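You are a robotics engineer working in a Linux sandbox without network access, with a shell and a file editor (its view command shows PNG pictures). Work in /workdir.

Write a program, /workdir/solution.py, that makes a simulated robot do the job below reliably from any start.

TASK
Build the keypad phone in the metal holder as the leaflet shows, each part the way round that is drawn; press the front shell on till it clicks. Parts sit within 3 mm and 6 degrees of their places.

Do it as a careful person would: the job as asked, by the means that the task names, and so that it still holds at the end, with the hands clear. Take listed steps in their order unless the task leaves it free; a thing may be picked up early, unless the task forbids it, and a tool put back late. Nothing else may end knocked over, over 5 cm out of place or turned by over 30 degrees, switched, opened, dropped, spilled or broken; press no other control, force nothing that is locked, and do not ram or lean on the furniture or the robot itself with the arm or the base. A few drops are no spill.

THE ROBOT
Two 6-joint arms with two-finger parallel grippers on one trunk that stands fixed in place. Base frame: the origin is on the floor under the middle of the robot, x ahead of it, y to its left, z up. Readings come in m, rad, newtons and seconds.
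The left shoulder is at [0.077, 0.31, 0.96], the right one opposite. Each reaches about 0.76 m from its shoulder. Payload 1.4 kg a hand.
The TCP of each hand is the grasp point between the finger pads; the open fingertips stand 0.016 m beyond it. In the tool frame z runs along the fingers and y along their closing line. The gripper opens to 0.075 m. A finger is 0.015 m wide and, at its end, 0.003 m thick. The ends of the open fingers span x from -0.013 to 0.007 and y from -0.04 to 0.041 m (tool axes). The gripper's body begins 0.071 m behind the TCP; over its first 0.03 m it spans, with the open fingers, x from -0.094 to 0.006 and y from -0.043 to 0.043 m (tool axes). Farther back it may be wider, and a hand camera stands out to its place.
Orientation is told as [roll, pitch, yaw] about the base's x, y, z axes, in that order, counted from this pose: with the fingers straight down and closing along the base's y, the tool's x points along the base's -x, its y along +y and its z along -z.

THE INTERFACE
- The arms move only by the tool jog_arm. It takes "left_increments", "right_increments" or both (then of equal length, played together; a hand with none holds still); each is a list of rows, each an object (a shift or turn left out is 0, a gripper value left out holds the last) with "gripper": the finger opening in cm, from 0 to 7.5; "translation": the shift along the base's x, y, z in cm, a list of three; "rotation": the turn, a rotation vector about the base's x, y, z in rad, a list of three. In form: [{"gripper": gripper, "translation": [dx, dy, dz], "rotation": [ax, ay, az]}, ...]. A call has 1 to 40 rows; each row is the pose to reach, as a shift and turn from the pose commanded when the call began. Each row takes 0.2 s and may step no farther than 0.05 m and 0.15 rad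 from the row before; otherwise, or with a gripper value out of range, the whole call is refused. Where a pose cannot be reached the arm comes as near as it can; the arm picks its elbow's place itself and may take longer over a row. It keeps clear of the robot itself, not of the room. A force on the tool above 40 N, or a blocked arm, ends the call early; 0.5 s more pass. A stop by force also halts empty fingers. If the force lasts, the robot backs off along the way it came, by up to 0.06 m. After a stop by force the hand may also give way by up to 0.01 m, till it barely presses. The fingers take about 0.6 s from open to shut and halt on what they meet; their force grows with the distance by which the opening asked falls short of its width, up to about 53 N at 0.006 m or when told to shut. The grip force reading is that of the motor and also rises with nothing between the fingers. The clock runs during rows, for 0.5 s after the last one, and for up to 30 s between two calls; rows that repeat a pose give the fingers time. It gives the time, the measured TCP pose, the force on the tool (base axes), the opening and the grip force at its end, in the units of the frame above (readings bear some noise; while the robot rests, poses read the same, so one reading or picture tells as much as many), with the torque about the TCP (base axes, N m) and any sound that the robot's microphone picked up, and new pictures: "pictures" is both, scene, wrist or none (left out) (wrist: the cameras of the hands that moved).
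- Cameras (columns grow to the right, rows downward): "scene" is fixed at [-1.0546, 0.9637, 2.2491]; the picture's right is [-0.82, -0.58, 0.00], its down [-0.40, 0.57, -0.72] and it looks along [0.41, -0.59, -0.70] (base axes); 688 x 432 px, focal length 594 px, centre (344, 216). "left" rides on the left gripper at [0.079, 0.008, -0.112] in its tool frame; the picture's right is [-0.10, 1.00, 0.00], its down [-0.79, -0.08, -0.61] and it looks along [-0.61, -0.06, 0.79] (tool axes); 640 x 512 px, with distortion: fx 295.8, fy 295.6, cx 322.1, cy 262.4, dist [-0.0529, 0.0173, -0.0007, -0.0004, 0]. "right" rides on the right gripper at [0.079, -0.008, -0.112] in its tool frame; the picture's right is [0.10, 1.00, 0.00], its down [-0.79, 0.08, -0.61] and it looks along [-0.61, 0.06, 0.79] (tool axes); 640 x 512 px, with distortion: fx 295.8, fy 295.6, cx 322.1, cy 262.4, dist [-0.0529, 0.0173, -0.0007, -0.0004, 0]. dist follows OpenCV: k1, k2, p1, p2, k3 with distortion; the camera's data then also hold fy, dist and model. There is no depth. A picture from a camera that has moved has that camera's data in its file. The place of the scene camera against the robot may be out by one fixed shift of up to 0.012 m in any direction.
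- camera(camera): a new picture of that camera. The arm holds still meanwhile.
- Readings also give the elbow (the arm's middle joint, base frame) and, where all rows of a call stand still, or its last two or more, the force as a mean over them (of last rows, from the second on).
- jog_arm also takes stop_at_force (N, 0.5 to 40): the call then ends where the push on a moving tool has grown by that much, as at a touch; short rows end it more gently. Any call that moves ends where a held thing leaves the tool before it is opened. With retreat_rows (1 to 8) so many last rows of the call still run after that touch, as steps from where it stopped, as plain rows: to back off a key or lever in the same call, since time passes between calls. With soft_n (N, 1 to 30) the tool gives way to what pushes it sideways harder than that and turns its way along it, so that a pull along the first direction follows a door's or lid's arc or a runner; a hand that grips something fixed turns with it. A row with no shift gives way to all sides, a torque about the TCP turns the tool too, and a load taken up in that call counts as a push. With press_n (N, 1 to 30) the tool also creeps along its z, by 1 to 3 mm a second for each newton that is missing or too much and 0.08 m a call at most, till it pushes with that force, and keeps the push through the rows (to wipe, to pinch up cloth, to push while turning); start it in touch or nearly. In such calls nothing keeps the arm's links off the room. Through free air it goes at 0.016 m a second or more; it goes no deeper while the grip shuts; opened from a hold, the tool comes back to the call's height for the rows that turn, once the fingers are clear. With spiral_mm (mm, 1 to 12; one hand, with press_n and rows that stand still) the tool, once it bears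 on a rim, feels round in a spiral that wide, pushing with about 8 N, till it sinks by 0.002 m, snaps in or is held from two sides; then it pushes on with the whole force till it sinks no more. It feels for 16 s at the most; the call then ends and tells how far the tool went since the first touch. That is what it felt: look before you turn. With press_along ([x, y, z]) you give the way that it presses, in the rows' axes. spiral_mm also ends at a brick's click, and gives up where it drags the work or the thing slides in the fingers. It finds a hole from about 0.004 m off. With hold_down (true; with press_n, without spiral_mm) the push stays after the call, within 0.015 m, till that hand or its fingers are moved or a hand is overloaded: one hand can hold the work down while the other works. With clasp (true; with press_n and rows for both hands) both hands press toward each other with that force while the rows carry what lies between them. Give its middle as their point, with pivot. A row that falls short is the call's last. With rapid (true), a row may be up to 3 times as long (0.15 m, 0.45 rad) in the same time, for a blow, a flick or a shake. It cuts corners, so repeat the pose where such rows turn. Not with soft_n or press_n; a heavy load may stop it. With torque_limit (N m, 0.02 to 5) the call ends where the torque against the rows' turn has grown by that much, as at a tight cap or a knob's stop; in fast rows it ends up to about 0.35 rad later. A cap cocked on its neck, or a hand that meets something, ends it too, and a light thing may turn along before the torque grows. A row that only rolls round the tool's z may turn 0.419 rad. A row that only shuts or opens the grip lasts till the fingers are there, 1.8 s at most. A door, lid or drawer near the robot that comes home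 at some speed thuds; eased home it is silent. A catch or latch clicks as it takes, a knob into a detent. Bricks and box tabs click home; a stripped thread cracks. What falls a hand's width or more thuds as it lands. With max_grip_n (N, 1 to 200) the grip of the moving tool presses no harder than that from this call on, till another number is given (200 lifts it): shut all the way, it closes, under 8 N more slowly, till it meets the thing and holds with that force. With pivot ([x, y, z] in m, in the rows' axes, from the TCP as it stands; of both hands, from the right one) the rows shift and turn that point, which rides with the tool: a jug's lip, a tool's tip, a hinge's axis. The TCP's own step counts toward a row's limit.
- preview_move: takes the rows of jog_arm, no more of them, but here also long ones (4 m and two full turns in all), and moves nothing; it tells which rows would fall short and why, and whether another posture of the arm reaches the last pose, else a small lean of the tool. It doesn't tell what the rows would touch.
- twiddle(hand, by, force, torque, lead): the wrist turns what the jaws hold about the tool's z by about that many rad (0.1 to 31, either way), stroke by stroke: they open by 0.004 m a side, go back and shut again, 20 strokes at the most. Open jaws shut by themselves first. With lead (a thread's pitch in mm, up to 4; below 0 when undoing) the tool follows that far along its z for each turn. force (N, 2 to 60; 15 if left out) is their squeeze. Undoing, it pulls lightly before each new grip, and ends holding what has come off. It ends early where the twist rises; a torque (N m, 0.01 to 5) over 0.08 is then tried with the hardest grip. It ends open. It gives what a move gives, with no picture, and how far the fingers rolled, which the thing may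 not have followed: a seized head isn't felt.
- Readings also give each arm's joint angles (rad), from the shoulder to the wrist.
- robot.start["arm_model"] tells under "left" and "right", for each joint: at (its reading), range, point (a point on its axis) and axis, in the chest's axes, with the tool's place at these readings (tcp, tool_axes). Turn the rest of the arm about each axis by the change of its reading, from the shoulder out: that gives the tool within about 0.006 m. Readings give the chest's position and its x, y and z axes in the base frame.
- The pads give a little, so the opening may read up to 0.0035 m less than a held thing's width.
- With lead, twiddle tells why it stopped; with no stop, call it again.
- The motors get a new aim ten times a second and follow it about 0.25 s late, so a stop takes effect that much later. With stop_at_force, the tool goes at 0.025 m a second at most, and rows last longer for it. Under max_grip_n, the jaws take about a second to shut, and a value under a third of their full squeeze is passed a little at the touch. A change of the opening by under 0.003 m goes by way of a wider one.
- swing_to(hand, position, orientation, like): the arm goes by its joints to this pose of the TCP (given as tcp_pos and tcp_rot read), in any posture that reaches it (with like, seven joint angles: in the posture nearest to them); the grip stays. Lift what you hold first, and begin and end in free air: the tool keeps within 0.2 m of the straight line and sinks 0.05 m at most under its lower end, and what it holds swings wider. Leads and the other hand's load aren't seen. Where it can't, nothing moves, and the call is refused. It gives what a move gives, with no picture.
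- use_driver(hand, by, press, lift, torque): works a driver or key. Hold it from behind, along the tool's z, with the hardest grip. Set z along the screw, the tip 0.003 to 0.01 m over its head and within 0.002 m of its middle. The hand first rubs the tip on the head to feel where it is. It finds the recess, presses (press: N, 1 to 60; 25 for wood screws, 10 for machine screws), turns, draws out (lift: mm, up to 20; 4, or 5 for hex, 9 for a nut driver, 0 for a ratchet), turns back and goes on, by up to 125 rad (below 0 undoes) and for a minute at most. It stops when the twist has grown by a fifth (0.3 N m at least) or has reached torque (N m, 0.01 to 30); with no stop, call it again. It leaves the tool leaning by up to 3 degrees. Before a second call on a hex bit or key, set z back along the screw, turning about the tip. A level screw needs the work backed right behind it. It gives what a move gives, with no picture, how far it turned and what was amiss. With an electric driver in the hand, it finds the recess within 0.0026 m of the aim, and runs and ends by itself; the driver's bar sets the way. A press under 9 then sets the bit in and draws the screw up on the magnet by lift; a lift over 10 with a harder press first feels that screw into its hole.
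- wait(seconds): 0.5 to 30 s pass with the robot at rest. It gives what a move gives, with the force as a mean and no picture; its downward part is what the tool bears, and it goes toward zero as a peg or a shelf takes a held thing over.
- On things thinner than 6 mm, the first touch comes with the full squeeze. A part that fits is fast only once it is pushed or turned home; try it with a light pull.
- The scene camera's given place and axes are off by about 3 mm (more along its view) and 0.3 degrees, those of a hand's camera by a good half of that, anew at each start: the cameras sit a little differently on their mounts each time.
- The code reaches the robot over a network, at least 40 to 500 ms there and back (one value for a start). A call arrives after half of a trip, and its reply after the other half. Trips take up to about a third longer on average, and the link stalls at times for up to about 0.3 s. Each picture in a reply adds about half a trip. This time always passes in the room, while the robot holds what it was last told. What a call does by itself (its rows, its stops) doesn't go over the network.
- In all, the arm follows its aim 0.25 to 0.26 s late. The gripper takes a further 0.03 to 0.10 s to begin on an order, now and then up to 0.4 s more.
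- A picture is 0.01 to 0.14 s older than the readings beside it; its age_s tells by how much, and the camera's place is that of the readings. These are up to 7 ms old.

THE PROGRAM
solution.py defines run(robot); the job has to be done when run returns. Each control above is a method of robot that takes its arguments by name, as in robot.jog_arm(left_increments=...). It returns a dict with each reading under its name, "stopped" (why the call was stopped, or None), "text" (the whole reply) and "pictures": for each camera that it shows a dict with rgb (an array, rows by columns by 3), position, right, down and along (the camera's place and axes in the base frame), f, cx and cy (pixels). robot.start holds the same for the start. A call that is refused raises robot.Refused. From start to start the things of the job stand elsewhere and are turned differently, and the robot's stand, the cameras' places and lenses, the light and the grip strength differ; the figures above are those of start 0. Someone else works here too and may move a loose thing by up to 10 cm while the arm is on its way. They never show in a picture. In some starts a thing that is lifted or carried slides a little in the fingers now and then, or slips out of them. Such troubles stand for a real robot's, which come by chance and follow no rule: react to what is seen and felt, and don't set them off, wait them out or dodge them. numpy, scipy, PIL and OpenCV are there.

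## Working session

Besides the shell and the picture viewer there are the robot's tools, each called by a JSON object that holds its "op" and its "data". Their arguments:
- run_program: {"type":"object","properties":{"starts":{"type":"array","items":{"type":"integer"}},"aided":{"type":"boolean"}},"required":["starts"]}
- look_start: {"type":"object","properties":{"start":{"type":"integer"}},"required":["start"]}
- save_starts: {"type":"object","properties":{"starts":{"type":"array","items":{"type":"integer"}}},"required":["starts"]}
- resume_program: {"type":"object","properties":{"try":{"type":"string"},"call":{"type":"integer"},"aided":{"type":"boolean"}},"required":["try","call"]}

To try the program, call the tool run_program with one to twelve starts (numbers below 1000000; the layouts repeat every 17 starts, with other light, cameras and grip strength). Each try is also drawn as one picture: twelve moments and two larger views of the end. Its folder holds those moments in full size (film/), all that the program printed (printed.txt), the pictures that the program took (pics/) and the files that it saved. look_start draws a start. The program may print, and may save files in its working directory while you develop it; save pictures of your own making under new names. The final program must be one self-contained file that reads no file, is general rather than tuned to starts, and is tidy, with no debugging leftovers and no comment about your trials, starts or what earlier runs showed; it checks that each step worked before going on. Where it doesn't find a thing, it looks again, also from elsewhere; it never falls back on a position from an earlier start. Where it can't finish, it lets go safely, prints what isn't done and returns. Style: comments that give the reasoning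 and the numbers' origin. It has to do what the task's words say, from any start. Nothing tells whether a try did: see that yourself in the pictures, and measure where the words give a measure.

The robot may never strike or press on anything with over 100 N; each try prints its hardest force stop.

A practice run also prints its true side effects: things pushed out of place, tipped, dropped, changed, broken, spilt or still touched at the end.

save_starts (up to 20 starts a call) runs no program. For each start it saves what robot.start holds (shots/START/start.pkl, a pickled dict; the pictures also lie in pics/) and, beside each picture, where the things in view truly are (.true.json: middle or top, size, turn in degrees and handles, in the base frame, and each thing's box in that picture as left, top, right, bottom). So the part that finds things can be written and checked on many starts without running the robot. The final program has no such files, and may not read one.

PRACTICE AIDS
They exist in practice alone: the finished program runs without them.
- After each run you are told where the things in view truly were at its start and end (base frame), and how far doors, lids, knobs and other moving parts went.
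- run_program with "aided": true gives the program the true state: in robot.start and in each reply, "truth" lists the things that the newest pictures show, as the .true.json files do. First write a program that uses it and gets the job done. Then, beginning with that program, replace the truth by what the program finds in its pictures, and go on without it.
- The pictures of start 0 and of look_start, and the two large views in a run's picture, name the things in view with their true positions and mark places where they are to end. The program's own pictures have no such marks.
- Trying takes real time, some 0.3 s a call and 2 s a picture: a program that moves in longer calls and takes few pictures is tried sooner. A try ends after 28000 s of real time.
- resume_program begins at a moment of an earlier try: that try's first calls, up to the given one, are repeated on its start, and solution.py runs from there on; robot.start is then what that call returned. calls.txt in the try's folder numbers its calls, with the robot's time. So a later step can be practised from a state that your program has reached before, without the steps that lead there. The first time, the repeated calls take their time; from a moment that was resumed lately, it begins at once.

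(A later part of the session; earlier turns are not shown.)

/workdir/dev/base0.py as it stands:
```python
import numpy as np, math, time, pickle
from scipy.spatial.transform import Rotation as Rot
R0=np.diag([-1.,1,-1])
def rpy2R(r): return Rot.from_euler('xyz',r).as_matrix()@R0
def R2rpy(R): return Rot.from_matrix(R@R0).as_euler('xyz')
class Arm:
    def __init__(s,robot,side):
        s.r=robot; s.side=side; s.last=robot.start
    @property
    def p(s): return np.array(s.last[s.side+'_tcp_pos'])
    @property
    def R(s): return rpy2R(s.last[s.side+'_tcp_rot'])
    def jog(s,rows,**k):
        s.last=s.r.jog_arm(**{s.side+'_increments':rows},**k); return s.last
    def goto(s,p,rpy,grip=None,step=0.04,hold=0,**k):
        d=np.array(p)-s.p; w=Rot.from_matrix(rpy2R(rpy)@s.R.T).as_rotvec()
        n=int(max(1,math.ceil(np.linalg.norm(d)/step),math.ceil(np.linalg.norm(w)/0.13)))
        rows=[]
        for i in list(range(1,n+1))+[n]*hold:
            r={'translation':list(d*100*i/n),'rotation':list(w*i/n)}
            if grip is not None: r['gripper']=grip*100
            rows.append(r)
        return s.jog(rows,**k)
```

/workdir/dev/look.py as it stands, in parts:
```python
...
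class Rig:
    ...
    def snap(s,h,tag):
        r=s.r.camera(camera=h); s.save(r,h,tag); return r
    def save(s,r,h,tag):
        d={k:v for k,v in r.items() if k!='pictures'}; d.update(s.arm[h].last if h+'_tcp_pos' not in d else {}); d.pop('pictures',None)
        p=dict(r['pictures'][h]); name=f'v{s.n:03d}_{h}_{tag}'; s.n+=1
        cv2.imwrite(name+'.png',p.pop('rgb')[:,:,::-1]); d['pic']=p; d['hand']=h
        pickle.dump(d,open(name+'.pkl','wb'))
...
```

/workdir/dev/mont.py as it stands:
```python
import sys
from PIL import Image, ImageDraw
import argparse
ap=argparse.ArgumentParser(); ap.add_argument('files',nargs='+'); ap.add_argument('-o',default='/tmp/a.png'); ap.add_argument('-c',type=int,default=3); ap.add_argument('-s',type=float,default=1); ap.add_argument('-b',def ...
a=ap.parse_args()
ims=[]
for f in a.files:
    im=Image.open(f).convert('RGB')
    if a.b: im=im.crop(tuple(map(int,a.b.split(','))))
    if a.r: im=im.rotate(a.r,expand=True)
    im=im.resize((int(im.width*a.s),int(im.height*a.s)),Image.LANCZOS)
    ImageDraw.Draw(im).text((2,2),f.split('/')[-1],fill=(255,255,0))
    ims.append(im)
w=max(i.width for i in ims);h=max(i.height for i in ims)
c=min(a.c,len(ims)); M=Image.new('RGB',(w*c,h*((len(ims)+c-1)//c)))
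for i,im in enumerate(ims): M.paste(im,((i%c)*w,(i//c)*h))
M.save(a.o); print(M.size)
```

View /tmp/a.png

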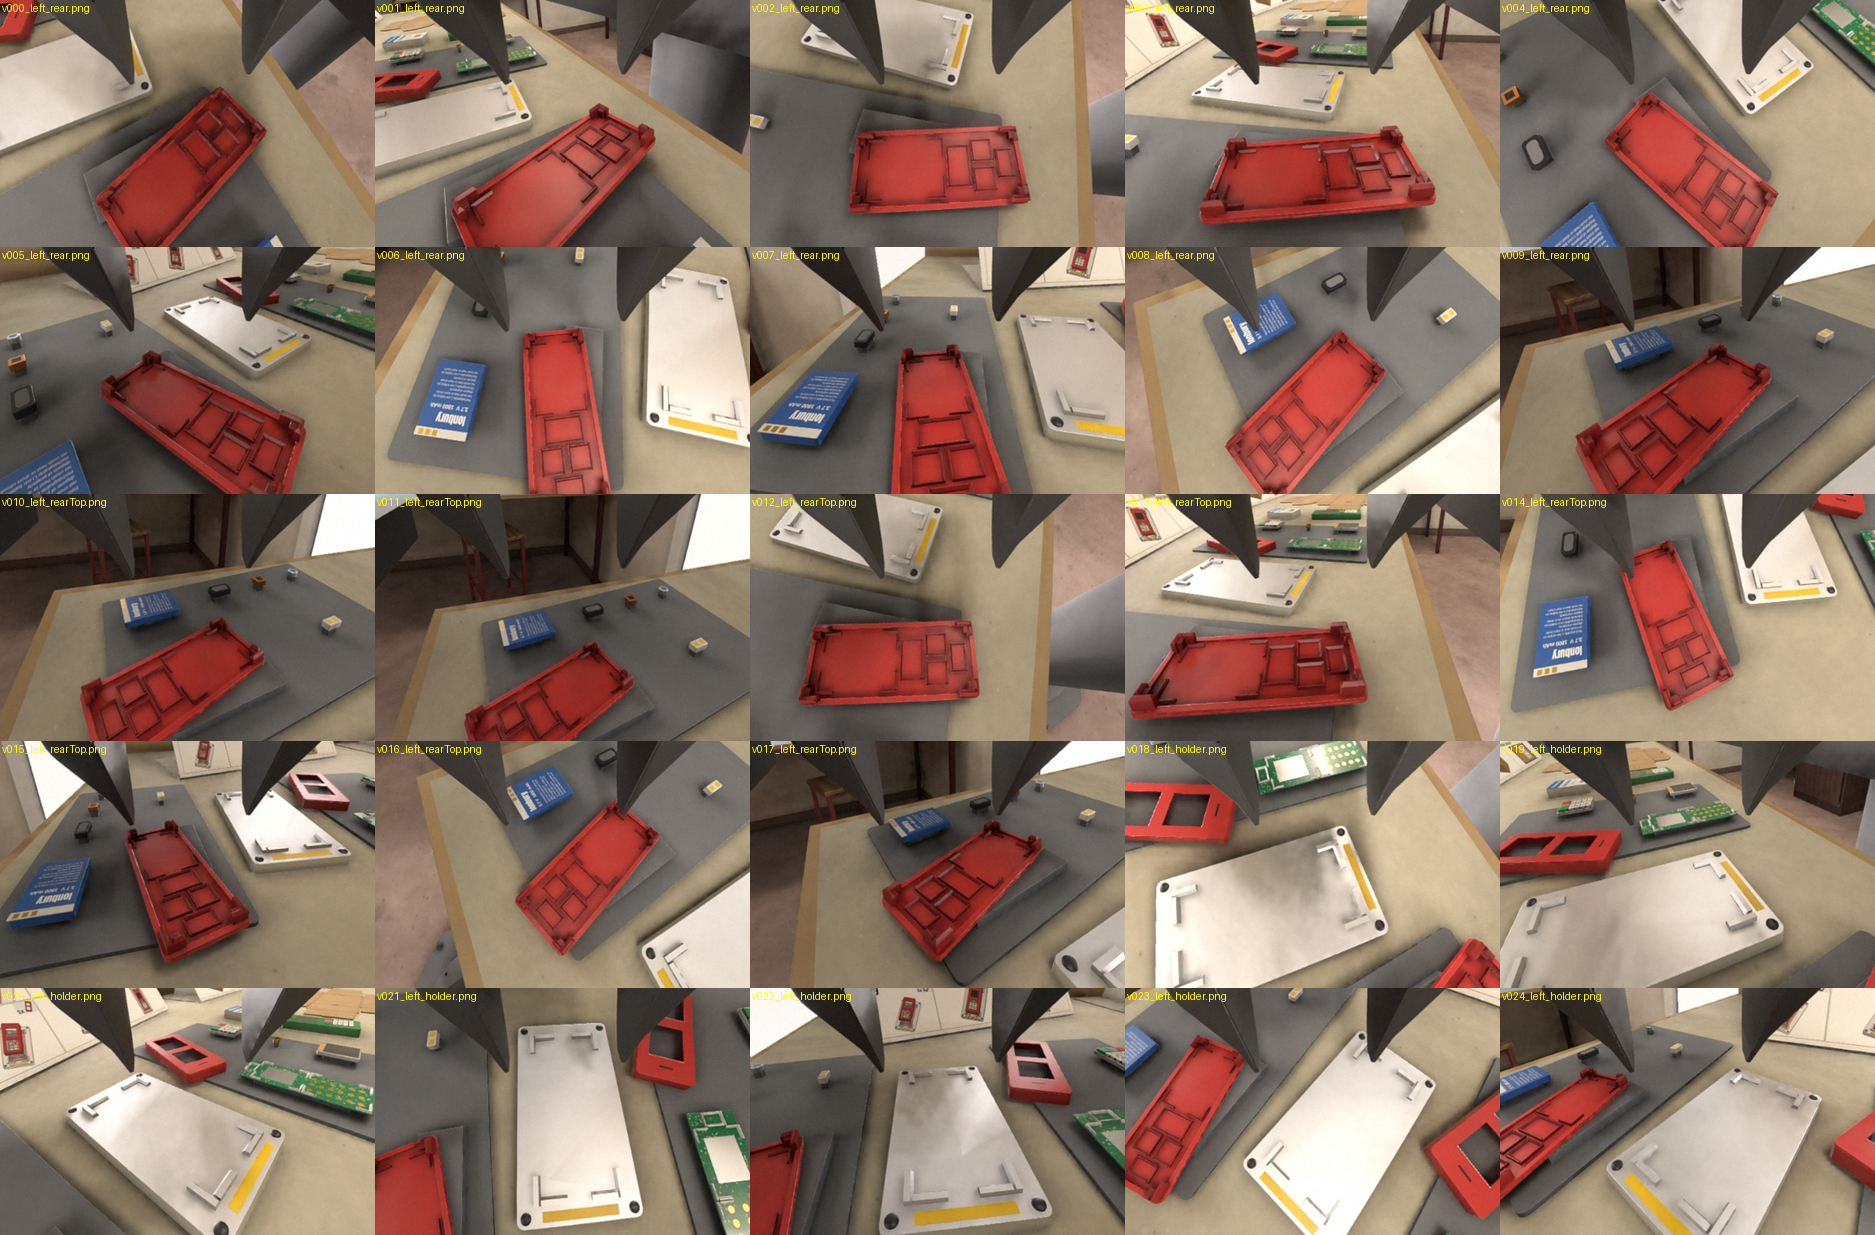

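```bash
cd /workdir; R=runs/005_start15; python3 - <<'EOF'
import cv2,numpy as np,glob
R='runs/005_start15/'
def crop(n,box,s,gain=1):
    im=cv2.imread(glob.glob(R+f'v{n:03d}*.png')[0])[::-1,::-1]
    x0,y0,x1,y1=box; c=im[y0:y1,x0:x1]
    return cv2.resize(c,None,fx=s,fy=s,interpolation=cv2.INTER_CUBIC)
a=crop(13,(60,330,420,500),5); b=crop(3,(150,330,510,500),5)
m=np.vstack([a,b]); m=(255*(m/255.)**0.7).astype(np.uint8); cv2.imwrite('/tmp/a.png',m)
EOF
```

```text
(no output)
```

View /tmp/a.png

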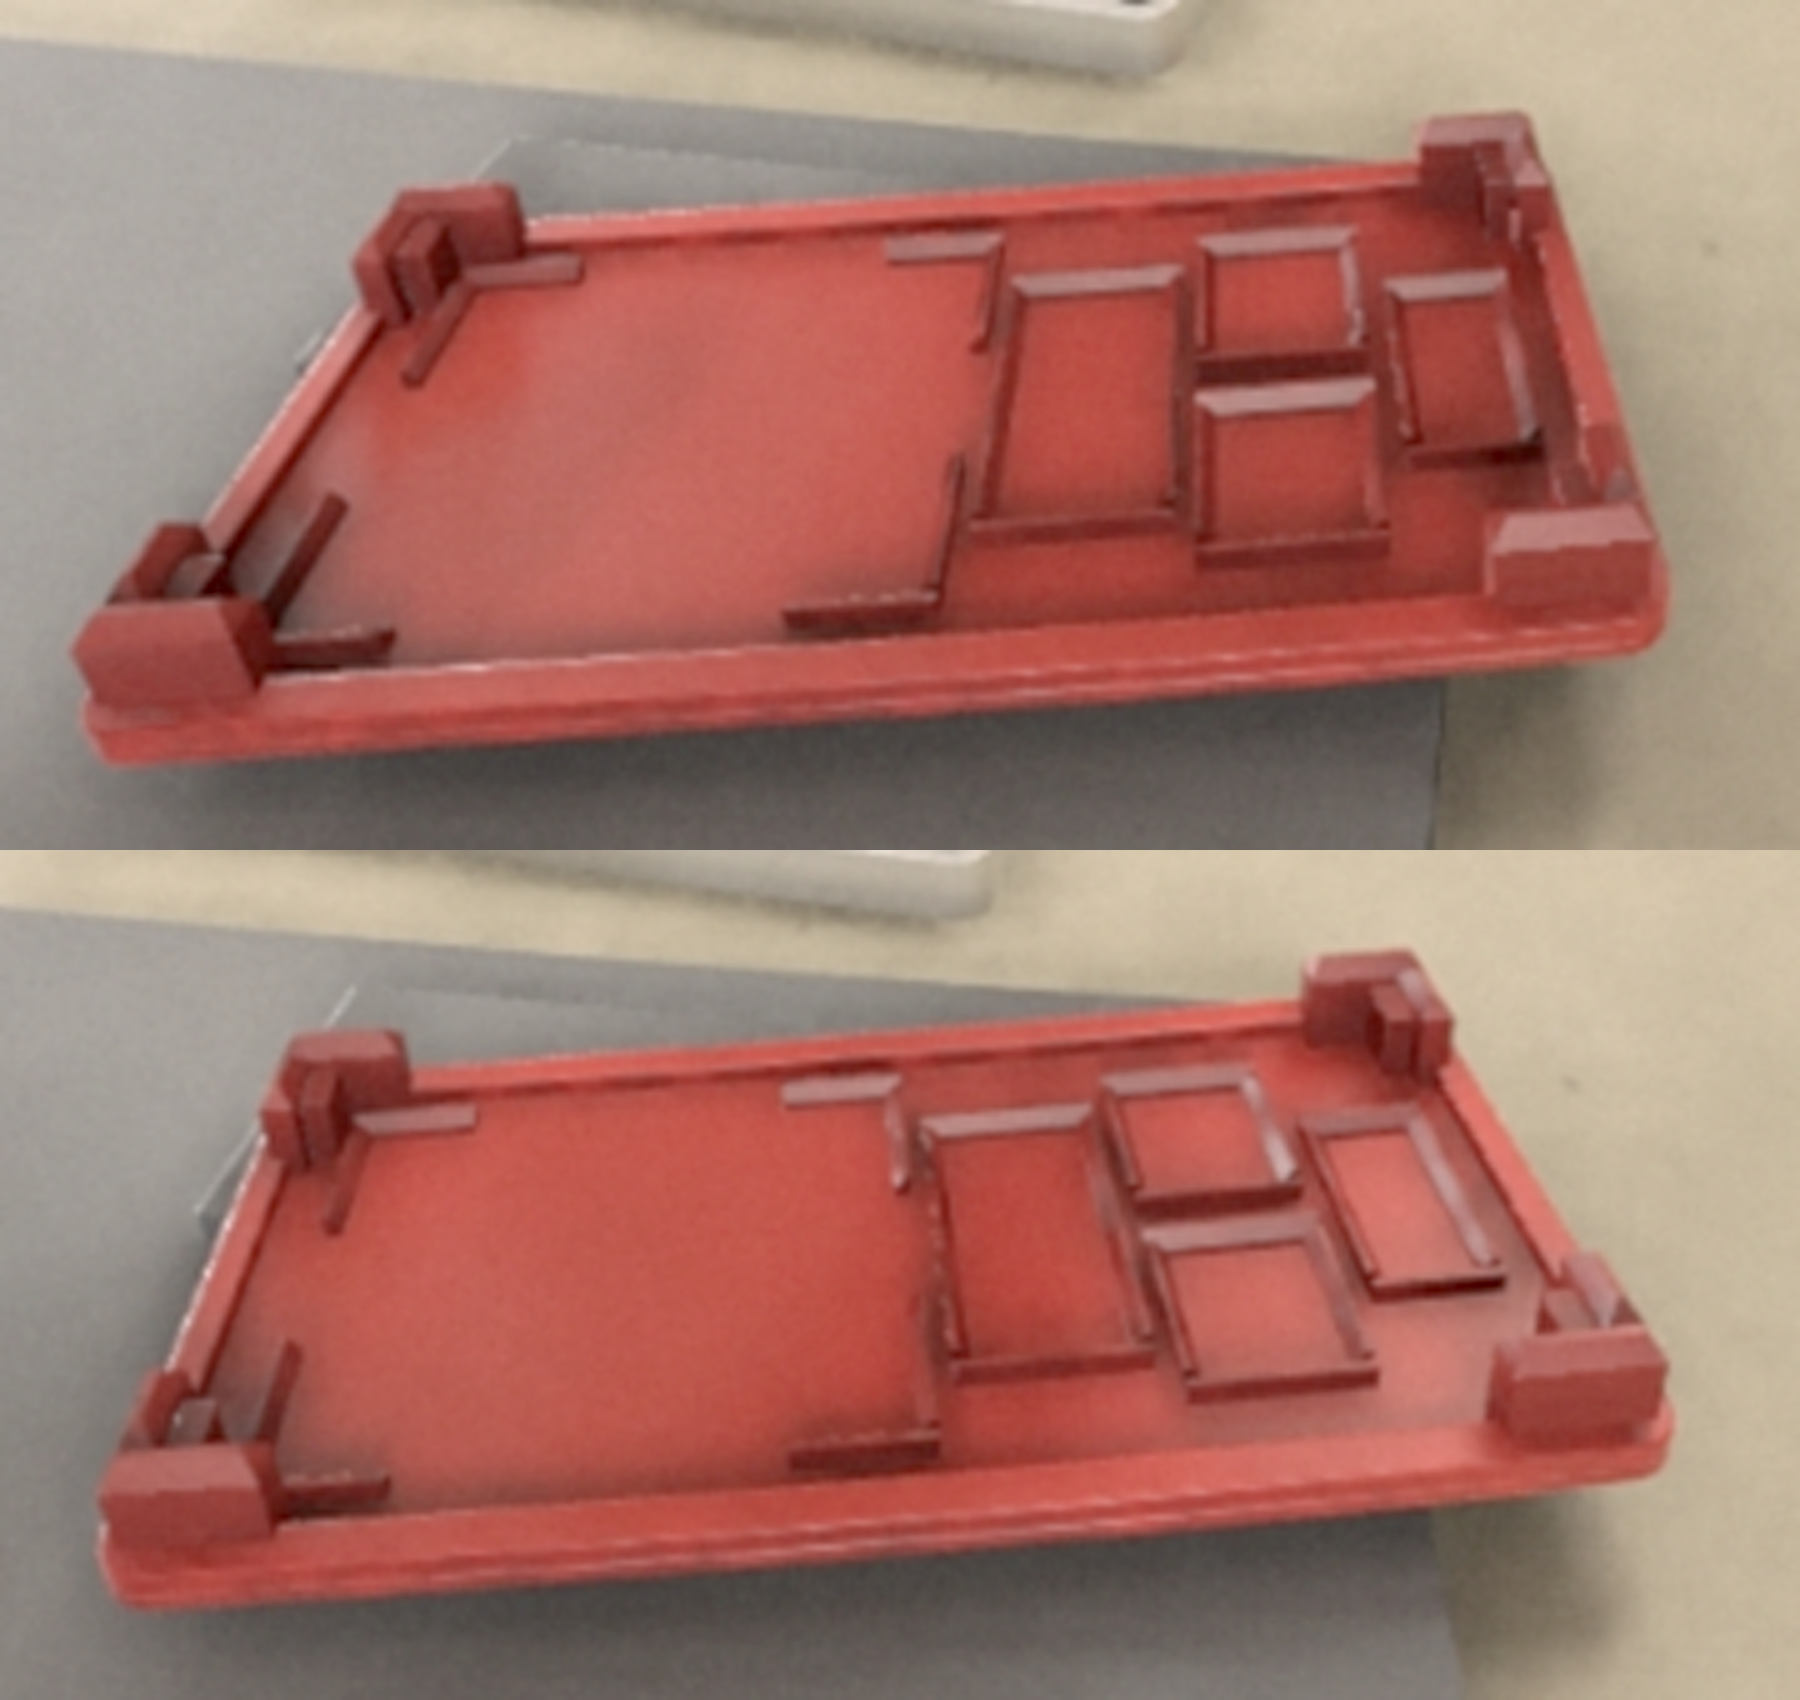

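```bash
cd /workdir; R=runs/005_start15; python3 - <<'EOF'
import cv2,numpy as np,glob
R='runs/005_start15/'
def crop(n,box,s):
    im=cv2.imread(glob.glob(R+f'v{n:03d}*.png')[0])[::-1,::-1]
    x0,y0,x1,y1=box; c=im[y0:y1,x0:x1]
    c=cv2.resize(c,None,fx=s,fy=s,interpolation=cv2.INTER_CUBIC); c=(255*(c/255.)**0.8).astype(np.uint8)
    cv2.putText(c,str(n),(2,14),0,0.5,(0,255,255)); return c
b=(268,358,368,448)
rows=[[crop(n,b,3.7) for n in r] for r in ([29,30,31,32,40],[33,34,35,36,41],[37,38,39,42,43],[53,54,55,56,57])]
cv2.imwrite('/tmp/a.png',np.vstack([np.hstack(r) for r in rows]))
b=(168,282,468,512)
rows=[[crop(n,b,1.6) for n in r] for r in ([44,45,46,47],[48,49,50,25],[58,59,60,26],[62,63,64,65])]
cv2.imwrite('/tmp/b.png',np.vstack([np.hstack(r) for r in rows]))
EOF
```

```text
(no output)
```

View /tmp/a.png

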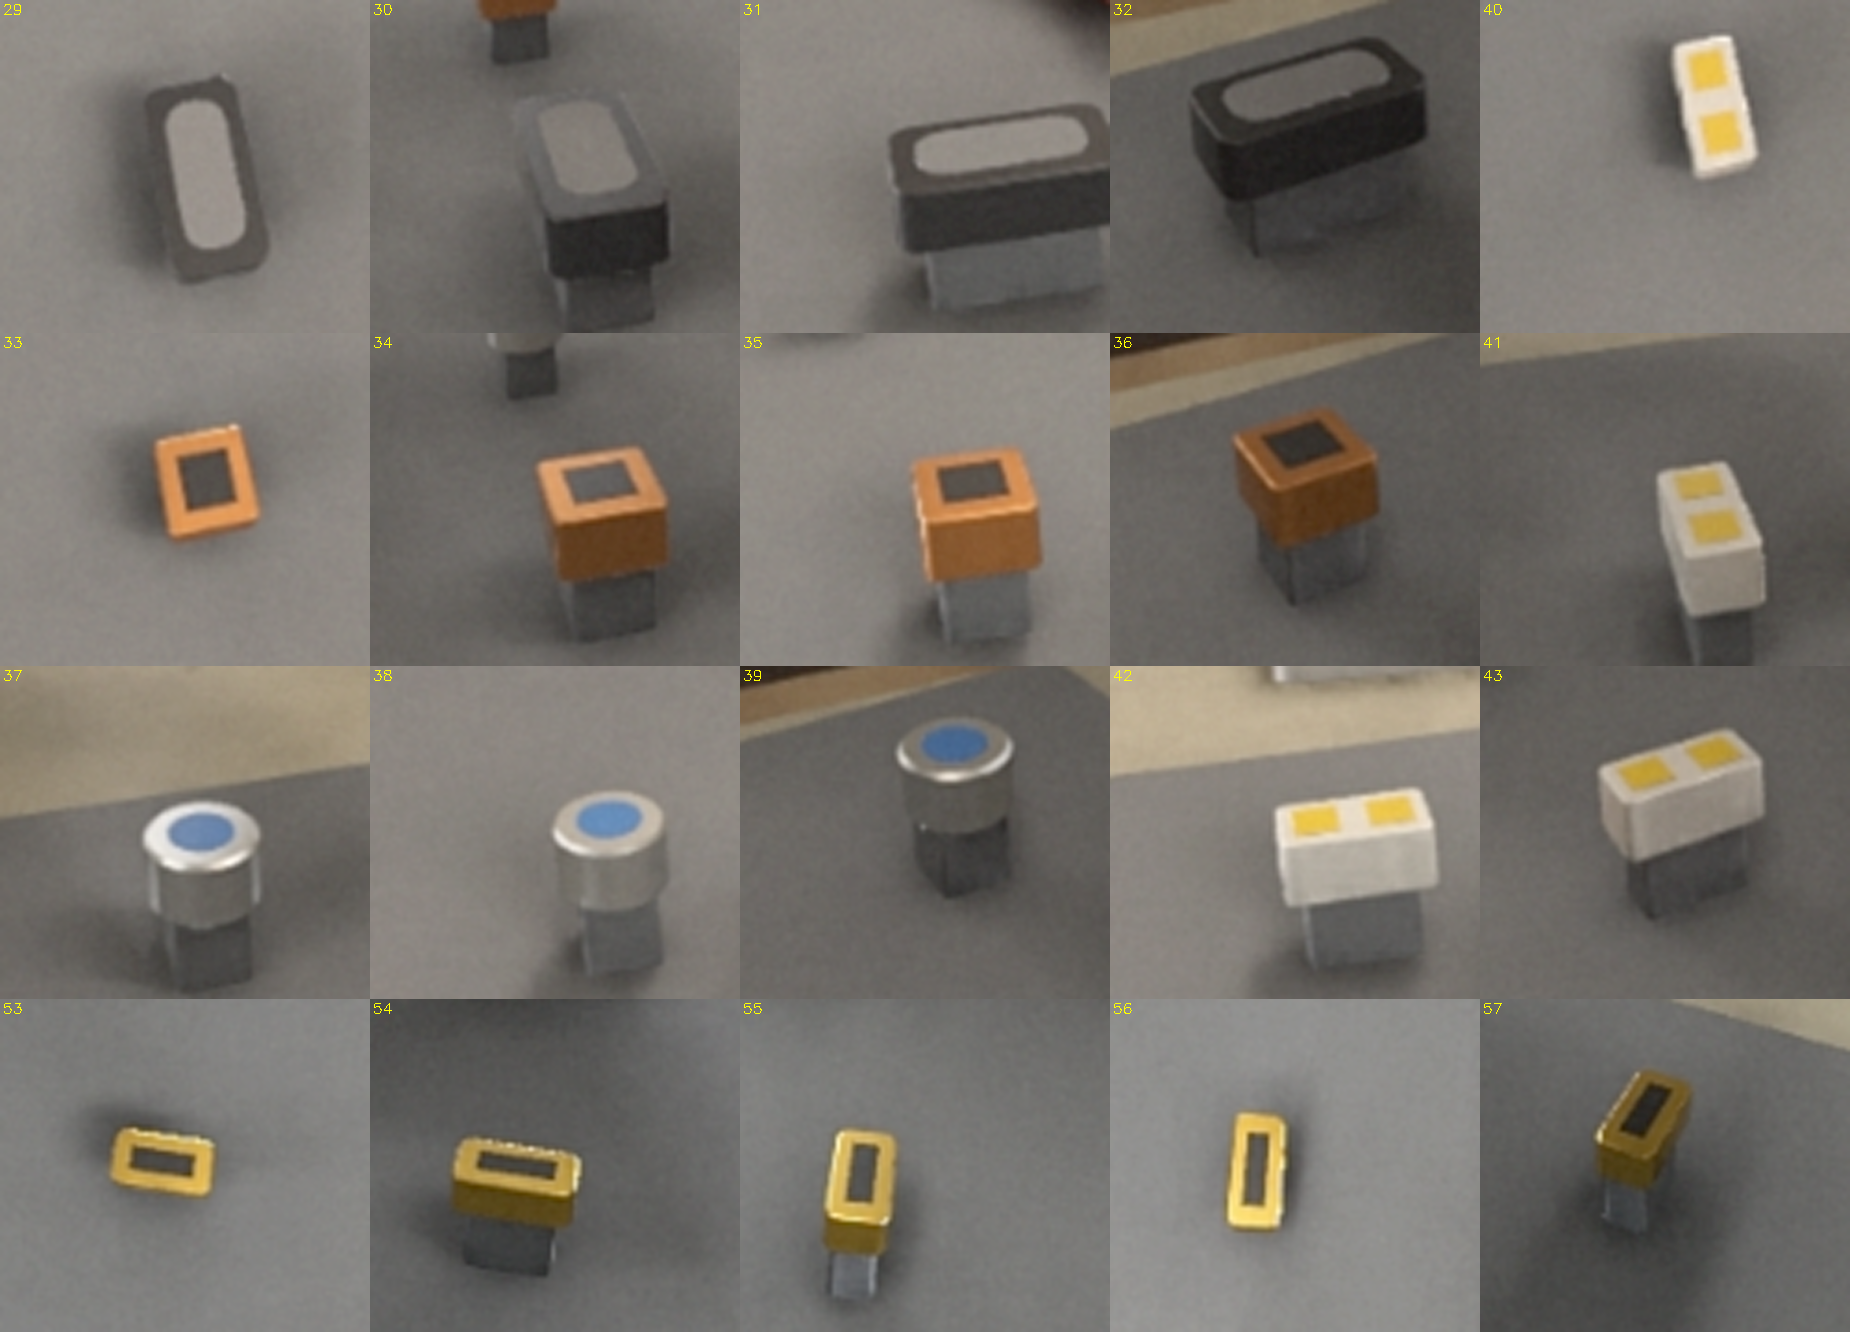

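View /tmp/b.png

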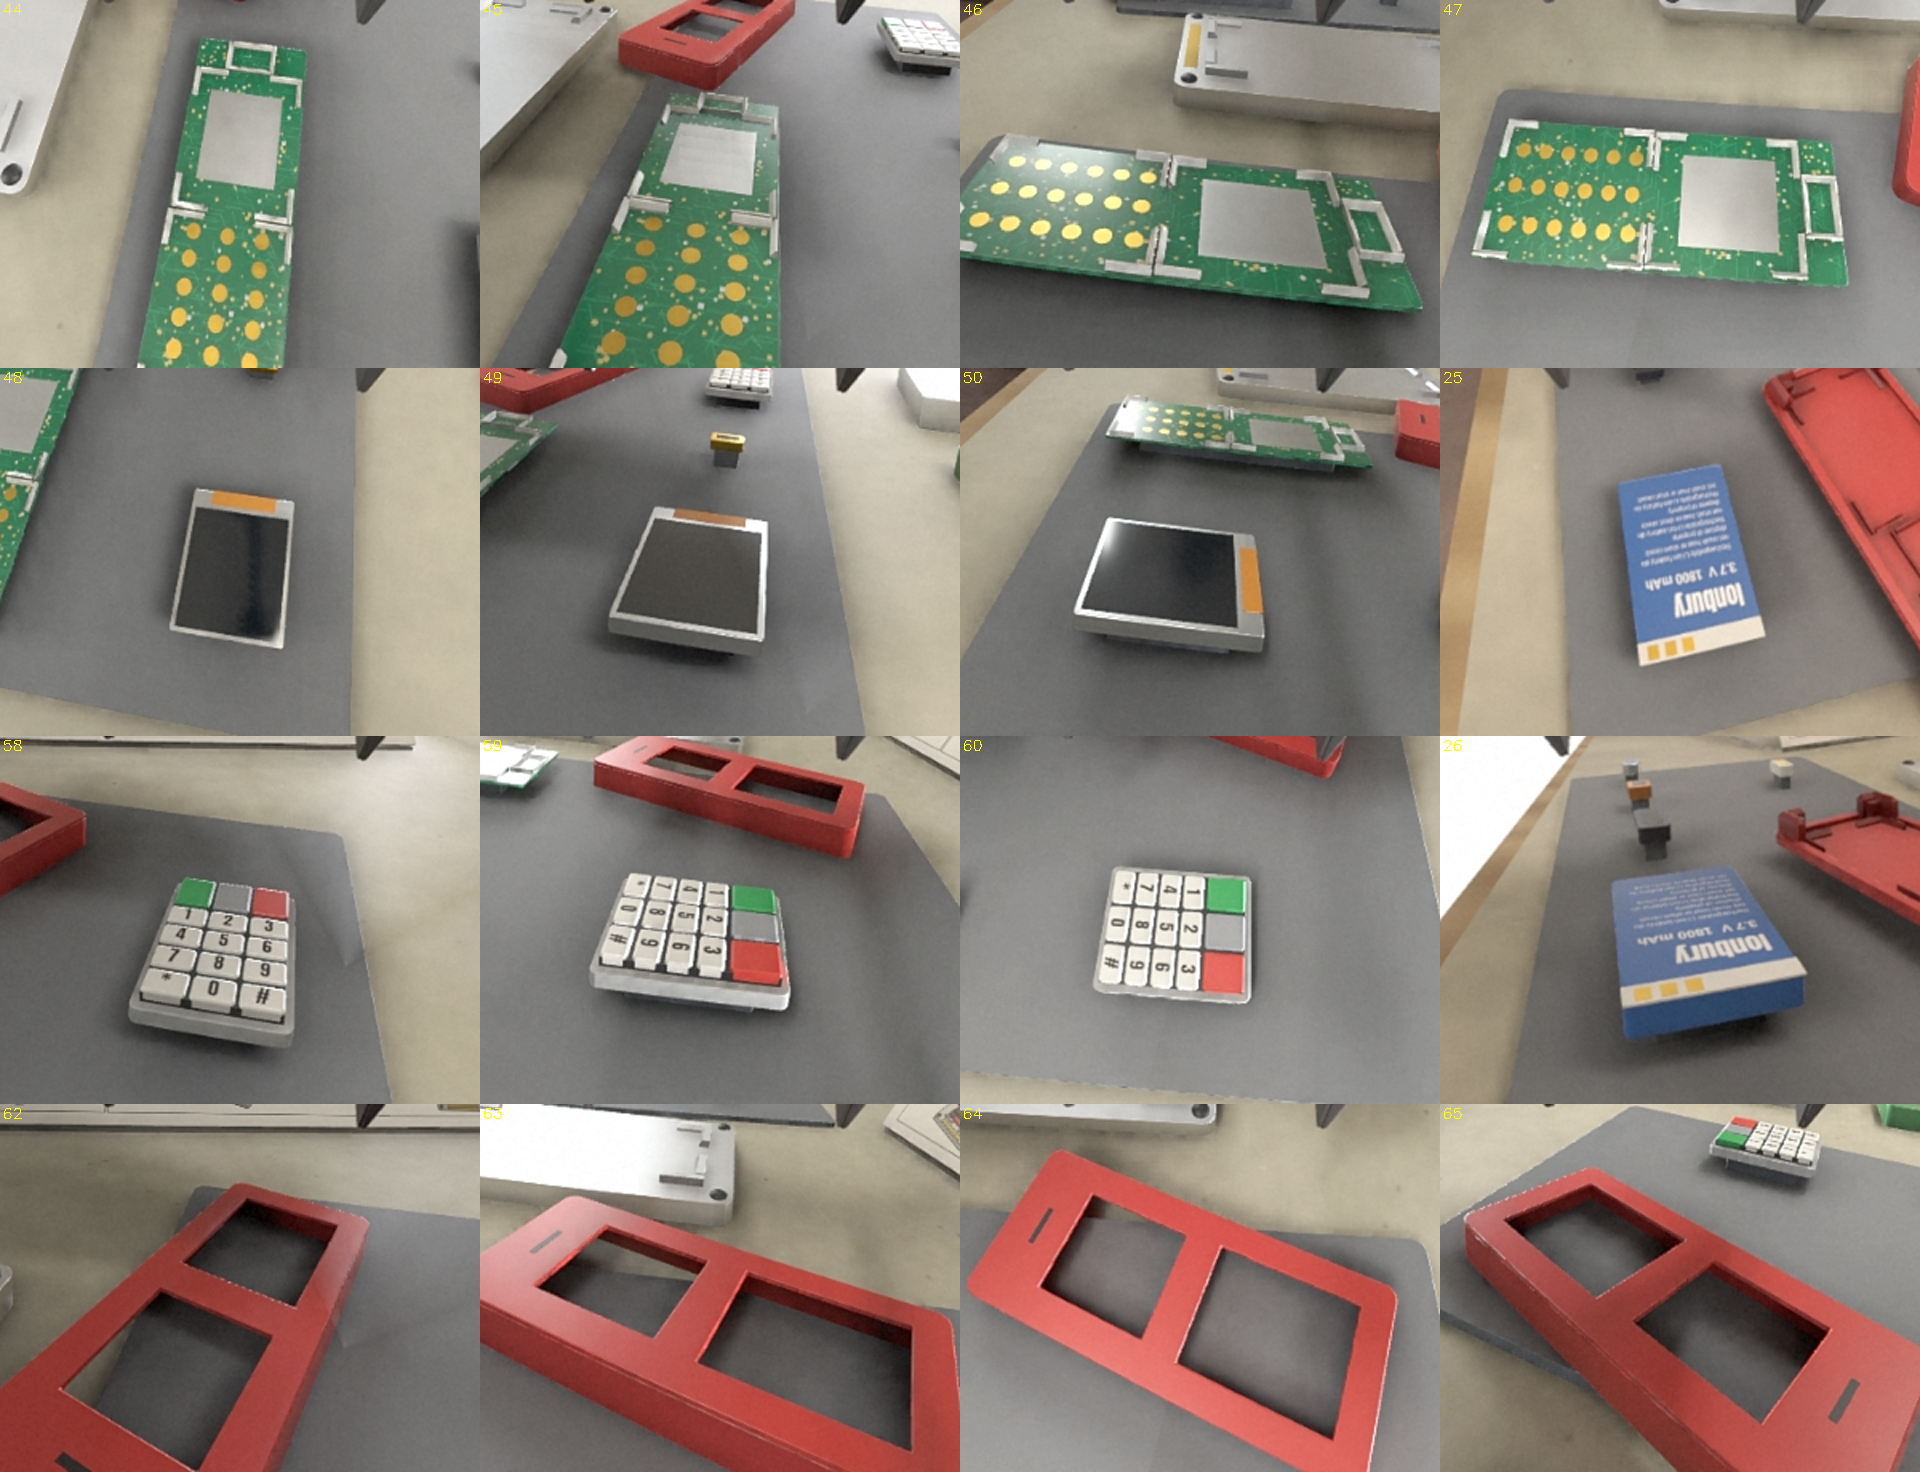

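```bash
cd /workdir; cat dev/base0.py dev/kin.py dev/look.py > solution.py; cat >> solution.py <<'EOF'
def run(robot):
    g=Rig(robot); L=g.arm['left']; Rr=g.arm['right']
    for w in (0.075,0.06,0.045,0.03,0.015,0.0):
        for h in ('left','right'):
            r=g.arm[h].jog([{'gripper':w*100}]*3,pictures='wrist'); g.save(r,h,f'open{int(w*1000)}'); print(w,r[h+'_grip_width'],r[h+'_finger_force'])
    Rr.goto([0.33,-0.10,0.88],[0,0,0],grip=0.04)
    L.goto([0.33,0.2,0.98],[0,0,-1.57],grip=0.075)
    L.goto([0.33,0.06,0.96],[0,-1.2,-1.57]); r=L.goto([0.33,0.0,0.955],[0,-1.2,-1.57],hold=1)
    print(r['text'])
    for yaw,roll,w in ((0,0,0.04),(0,0,0),(0.8,0,0.04),(1.57,0,0.04),(1.57,0,0.0),(0,0,0.075),(-0.8,0,0.075),(-1.3,0,0.02),(0,0.6,0.075)):
        Rr.goto([0.33,-0.11,0.88],[roll,0,yaw],grip=w); r=Rr.goto([0.33,-0.11,0.88],[roll,0,yaw],hold=2); print(r['stopped'],Rr.p)
        L.last=r; g.snap('left',f'finger')
    print(robot.camera(camera='left').keys())
EOF
```

```text
(no output)
```

{"op": "run_program", "data": {"starts": [15], "aided": true}}

```text
start 15: the program ran to its end; ended at 74 s after 44 calls; force stops 0; side effects: none; picture: runs/006_start15/film.png
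truly, at the start (base frame, m): rear shell middle [0.323, 0.138, 0.758], turned 109.0 degrees; small battery middle [0.313, 0.219, 0.755], turned 96.0 degrees; loudspeaker middle [0.393, 0.227, 0.755], turned 6.0 degrees; rear camera middle [0.447, 0.233, 0.755], turned -84.0 degrees; vibration motor middle [0.502, 0.238, 0.755], turned -84.0 degrees; torch module middle [0.471, 0.15, 0.755], turned 6.0 degrees; main board middle [0.334, -0.084, 0.754], turned -90.0 degrees; display module middle [0.313, -0.179, 0.754], turned 90.0 degrees; earpiece middle [0.388, -0.179, 0.754], turned -90.0 degrees; keypad middle [0.468, -0.18, 0.756], turned -90.0 degrees; front shell middle [0.476, -0.074, 0.75], turned 70.0 degrees; parts rest middle [0.413, -0.135, 0.746], turned -90.0 degrees; parts rest middle [0.407, 0.183, 0.746], turned -84.0 degrees; mended phone middle [0.355, -0.31, 0.748], turned -86.0 degrees; boxed charger middle [0.495, -0.31, 0.749], turned -95.0 degrees; brown mailer left inner wall middle [0.355, -0.431, 0.741], turned to -0.0 degrees (shut 90.0, open 0.0)
truly, at the end (base frame, m): rear shell middle [0.323, 0.138, 0.758], turned 109.0 degrees; small battery middle [0.313, 0.219, 0.755], turned 96.0 degrees; loudspeaker middle [0.393, 0.227, 0.755], turned 6.0 degrees; rear camera middle [0.447, 0.233, 0.755], turned -84.0 degrees; vibration motor middle [0.502, 0.238, 0.755], turned -84.0 degrees; main board middle [0.334, -0.084, 0.754], turned -90.0 degrees; display module middle [0.313, -0.179, 0.754], turned 90.0 degrees; earpiece middle [0.388, -0.179, 0.754], turned -90.0 degrees; keypad middle [0.468, -0.18, 0.756], turned -90.0 degrees; front shell middle [0.476, -0.074, 0.75], turned 70.0 degrees; parts rest middle [0.413, -0.135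, 0.746], turned -90.0 degrees; mended phone middle [0.355, -0.31, 0.748], turned -86.0 degrees; parts rest middle [0.407, 0.183, 0.746], turned -84.0 degrees; boxed charger middle [0.495, -0.31, 0.749], turned -95.0 degrees; brown mailer left inner wall middle [0.355, -0.431, 0.741], turned to -0.0 degrees (shut 90.0, open 0.0); brown mailer left wall top middle [0.355, -0.463, 0.741], turned to -0.0 degrees (shut 90.0, open 0.0)
truly, parts that move: brown mailer left inner wall turns from 90 (shut) to 0 (open) degrees: -0 at the start, -0 to -0 on the way, -0 at the end; brown mailer left wall top turns from 90 (shut) to 0 (open) degrees: -0 at the start, -0 to -0 on the way, -0 at the end
0.075 0.075 0.1
0.075 0.075 0.1
0.06 0.06 0.0
0.06 0.06 0.0
0.045 0.045 0.1
0.045 0.045 0.1
0.03 0.0301 0.1
0.03 0.0301 0.1
0.015 0.015 0.1
0.015 0.015 0.1
0.0 0.0 39.3
0.0 0.0 39.1
time: 33.6
left_tcp_pos: [0.3284, 0.0027, 0.9531]
left_tcp_rot: [-0.028, -1.201, -1.541]
left_ft_force: [0.9, 0.2, 0.5]
left_wrist_torque: [0.01, 0.06, 0.02]
left_grip_width: 0.0749
left_finger_force: 0.1
left_joint angles: [0.532, 0.052, 0.0, 2.274, -0.103, 0.637, -0.539]
left_elbow: [0.089, 0.2831, 1.224]
right_tcp_pos: [0.3281, -0.1, 0.8832]
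right_tcp_rot: [0.0, -0.007, 0.002]
right_ft_force: [0.5, 0.1, 0.3]
right_wrist_torque: [-0.03, 0.06, 0.0]
right_grip_width: 0.04
right_finger_force: 0.0
right_joint angles: [0.572, 0.424, 0.0, 1.695, 1.016, 1.574, 0.571]
right_elbow: [0.1681, -0.2298, 1.2011]
left joints allow a turn about the tool's z of: [1.396, -2.618]
chest position: [-0.0001, 0.0001, 0.9601]
chest axes: [[1.0, 0.0, 0.0], [0.0, 1.0, 0.0], [0.0, 0.0, 1.0]]
None [ 0.3306 -0.1106  0.8781]
None [ 0.3301 -0.1101  0.8799]
None [ 0.3307 -0.1094  0.8807]
None [ 0.328  -0.1102  0.8775]
None [ 0.3287 -0.1099  0.8778]
None [ 0.3293 -0.1102  0.88  ]
None [ 0.33   -0.1106  0.8803]
None [ 0.3299 -0.1102  0.8799]
None [ 0.3299 -0.1102  0.8805]
dict_keys(['stopped', 'text', 'taken', 'truth', 'pictures'])
```

```bash
cd /workdir; python3 dev/mont.py runs/006_start15/v*finger.png -r 180 -c 3 -s 1.5 -b 110,0,530,360
```

```text
(1890, 1620)
```

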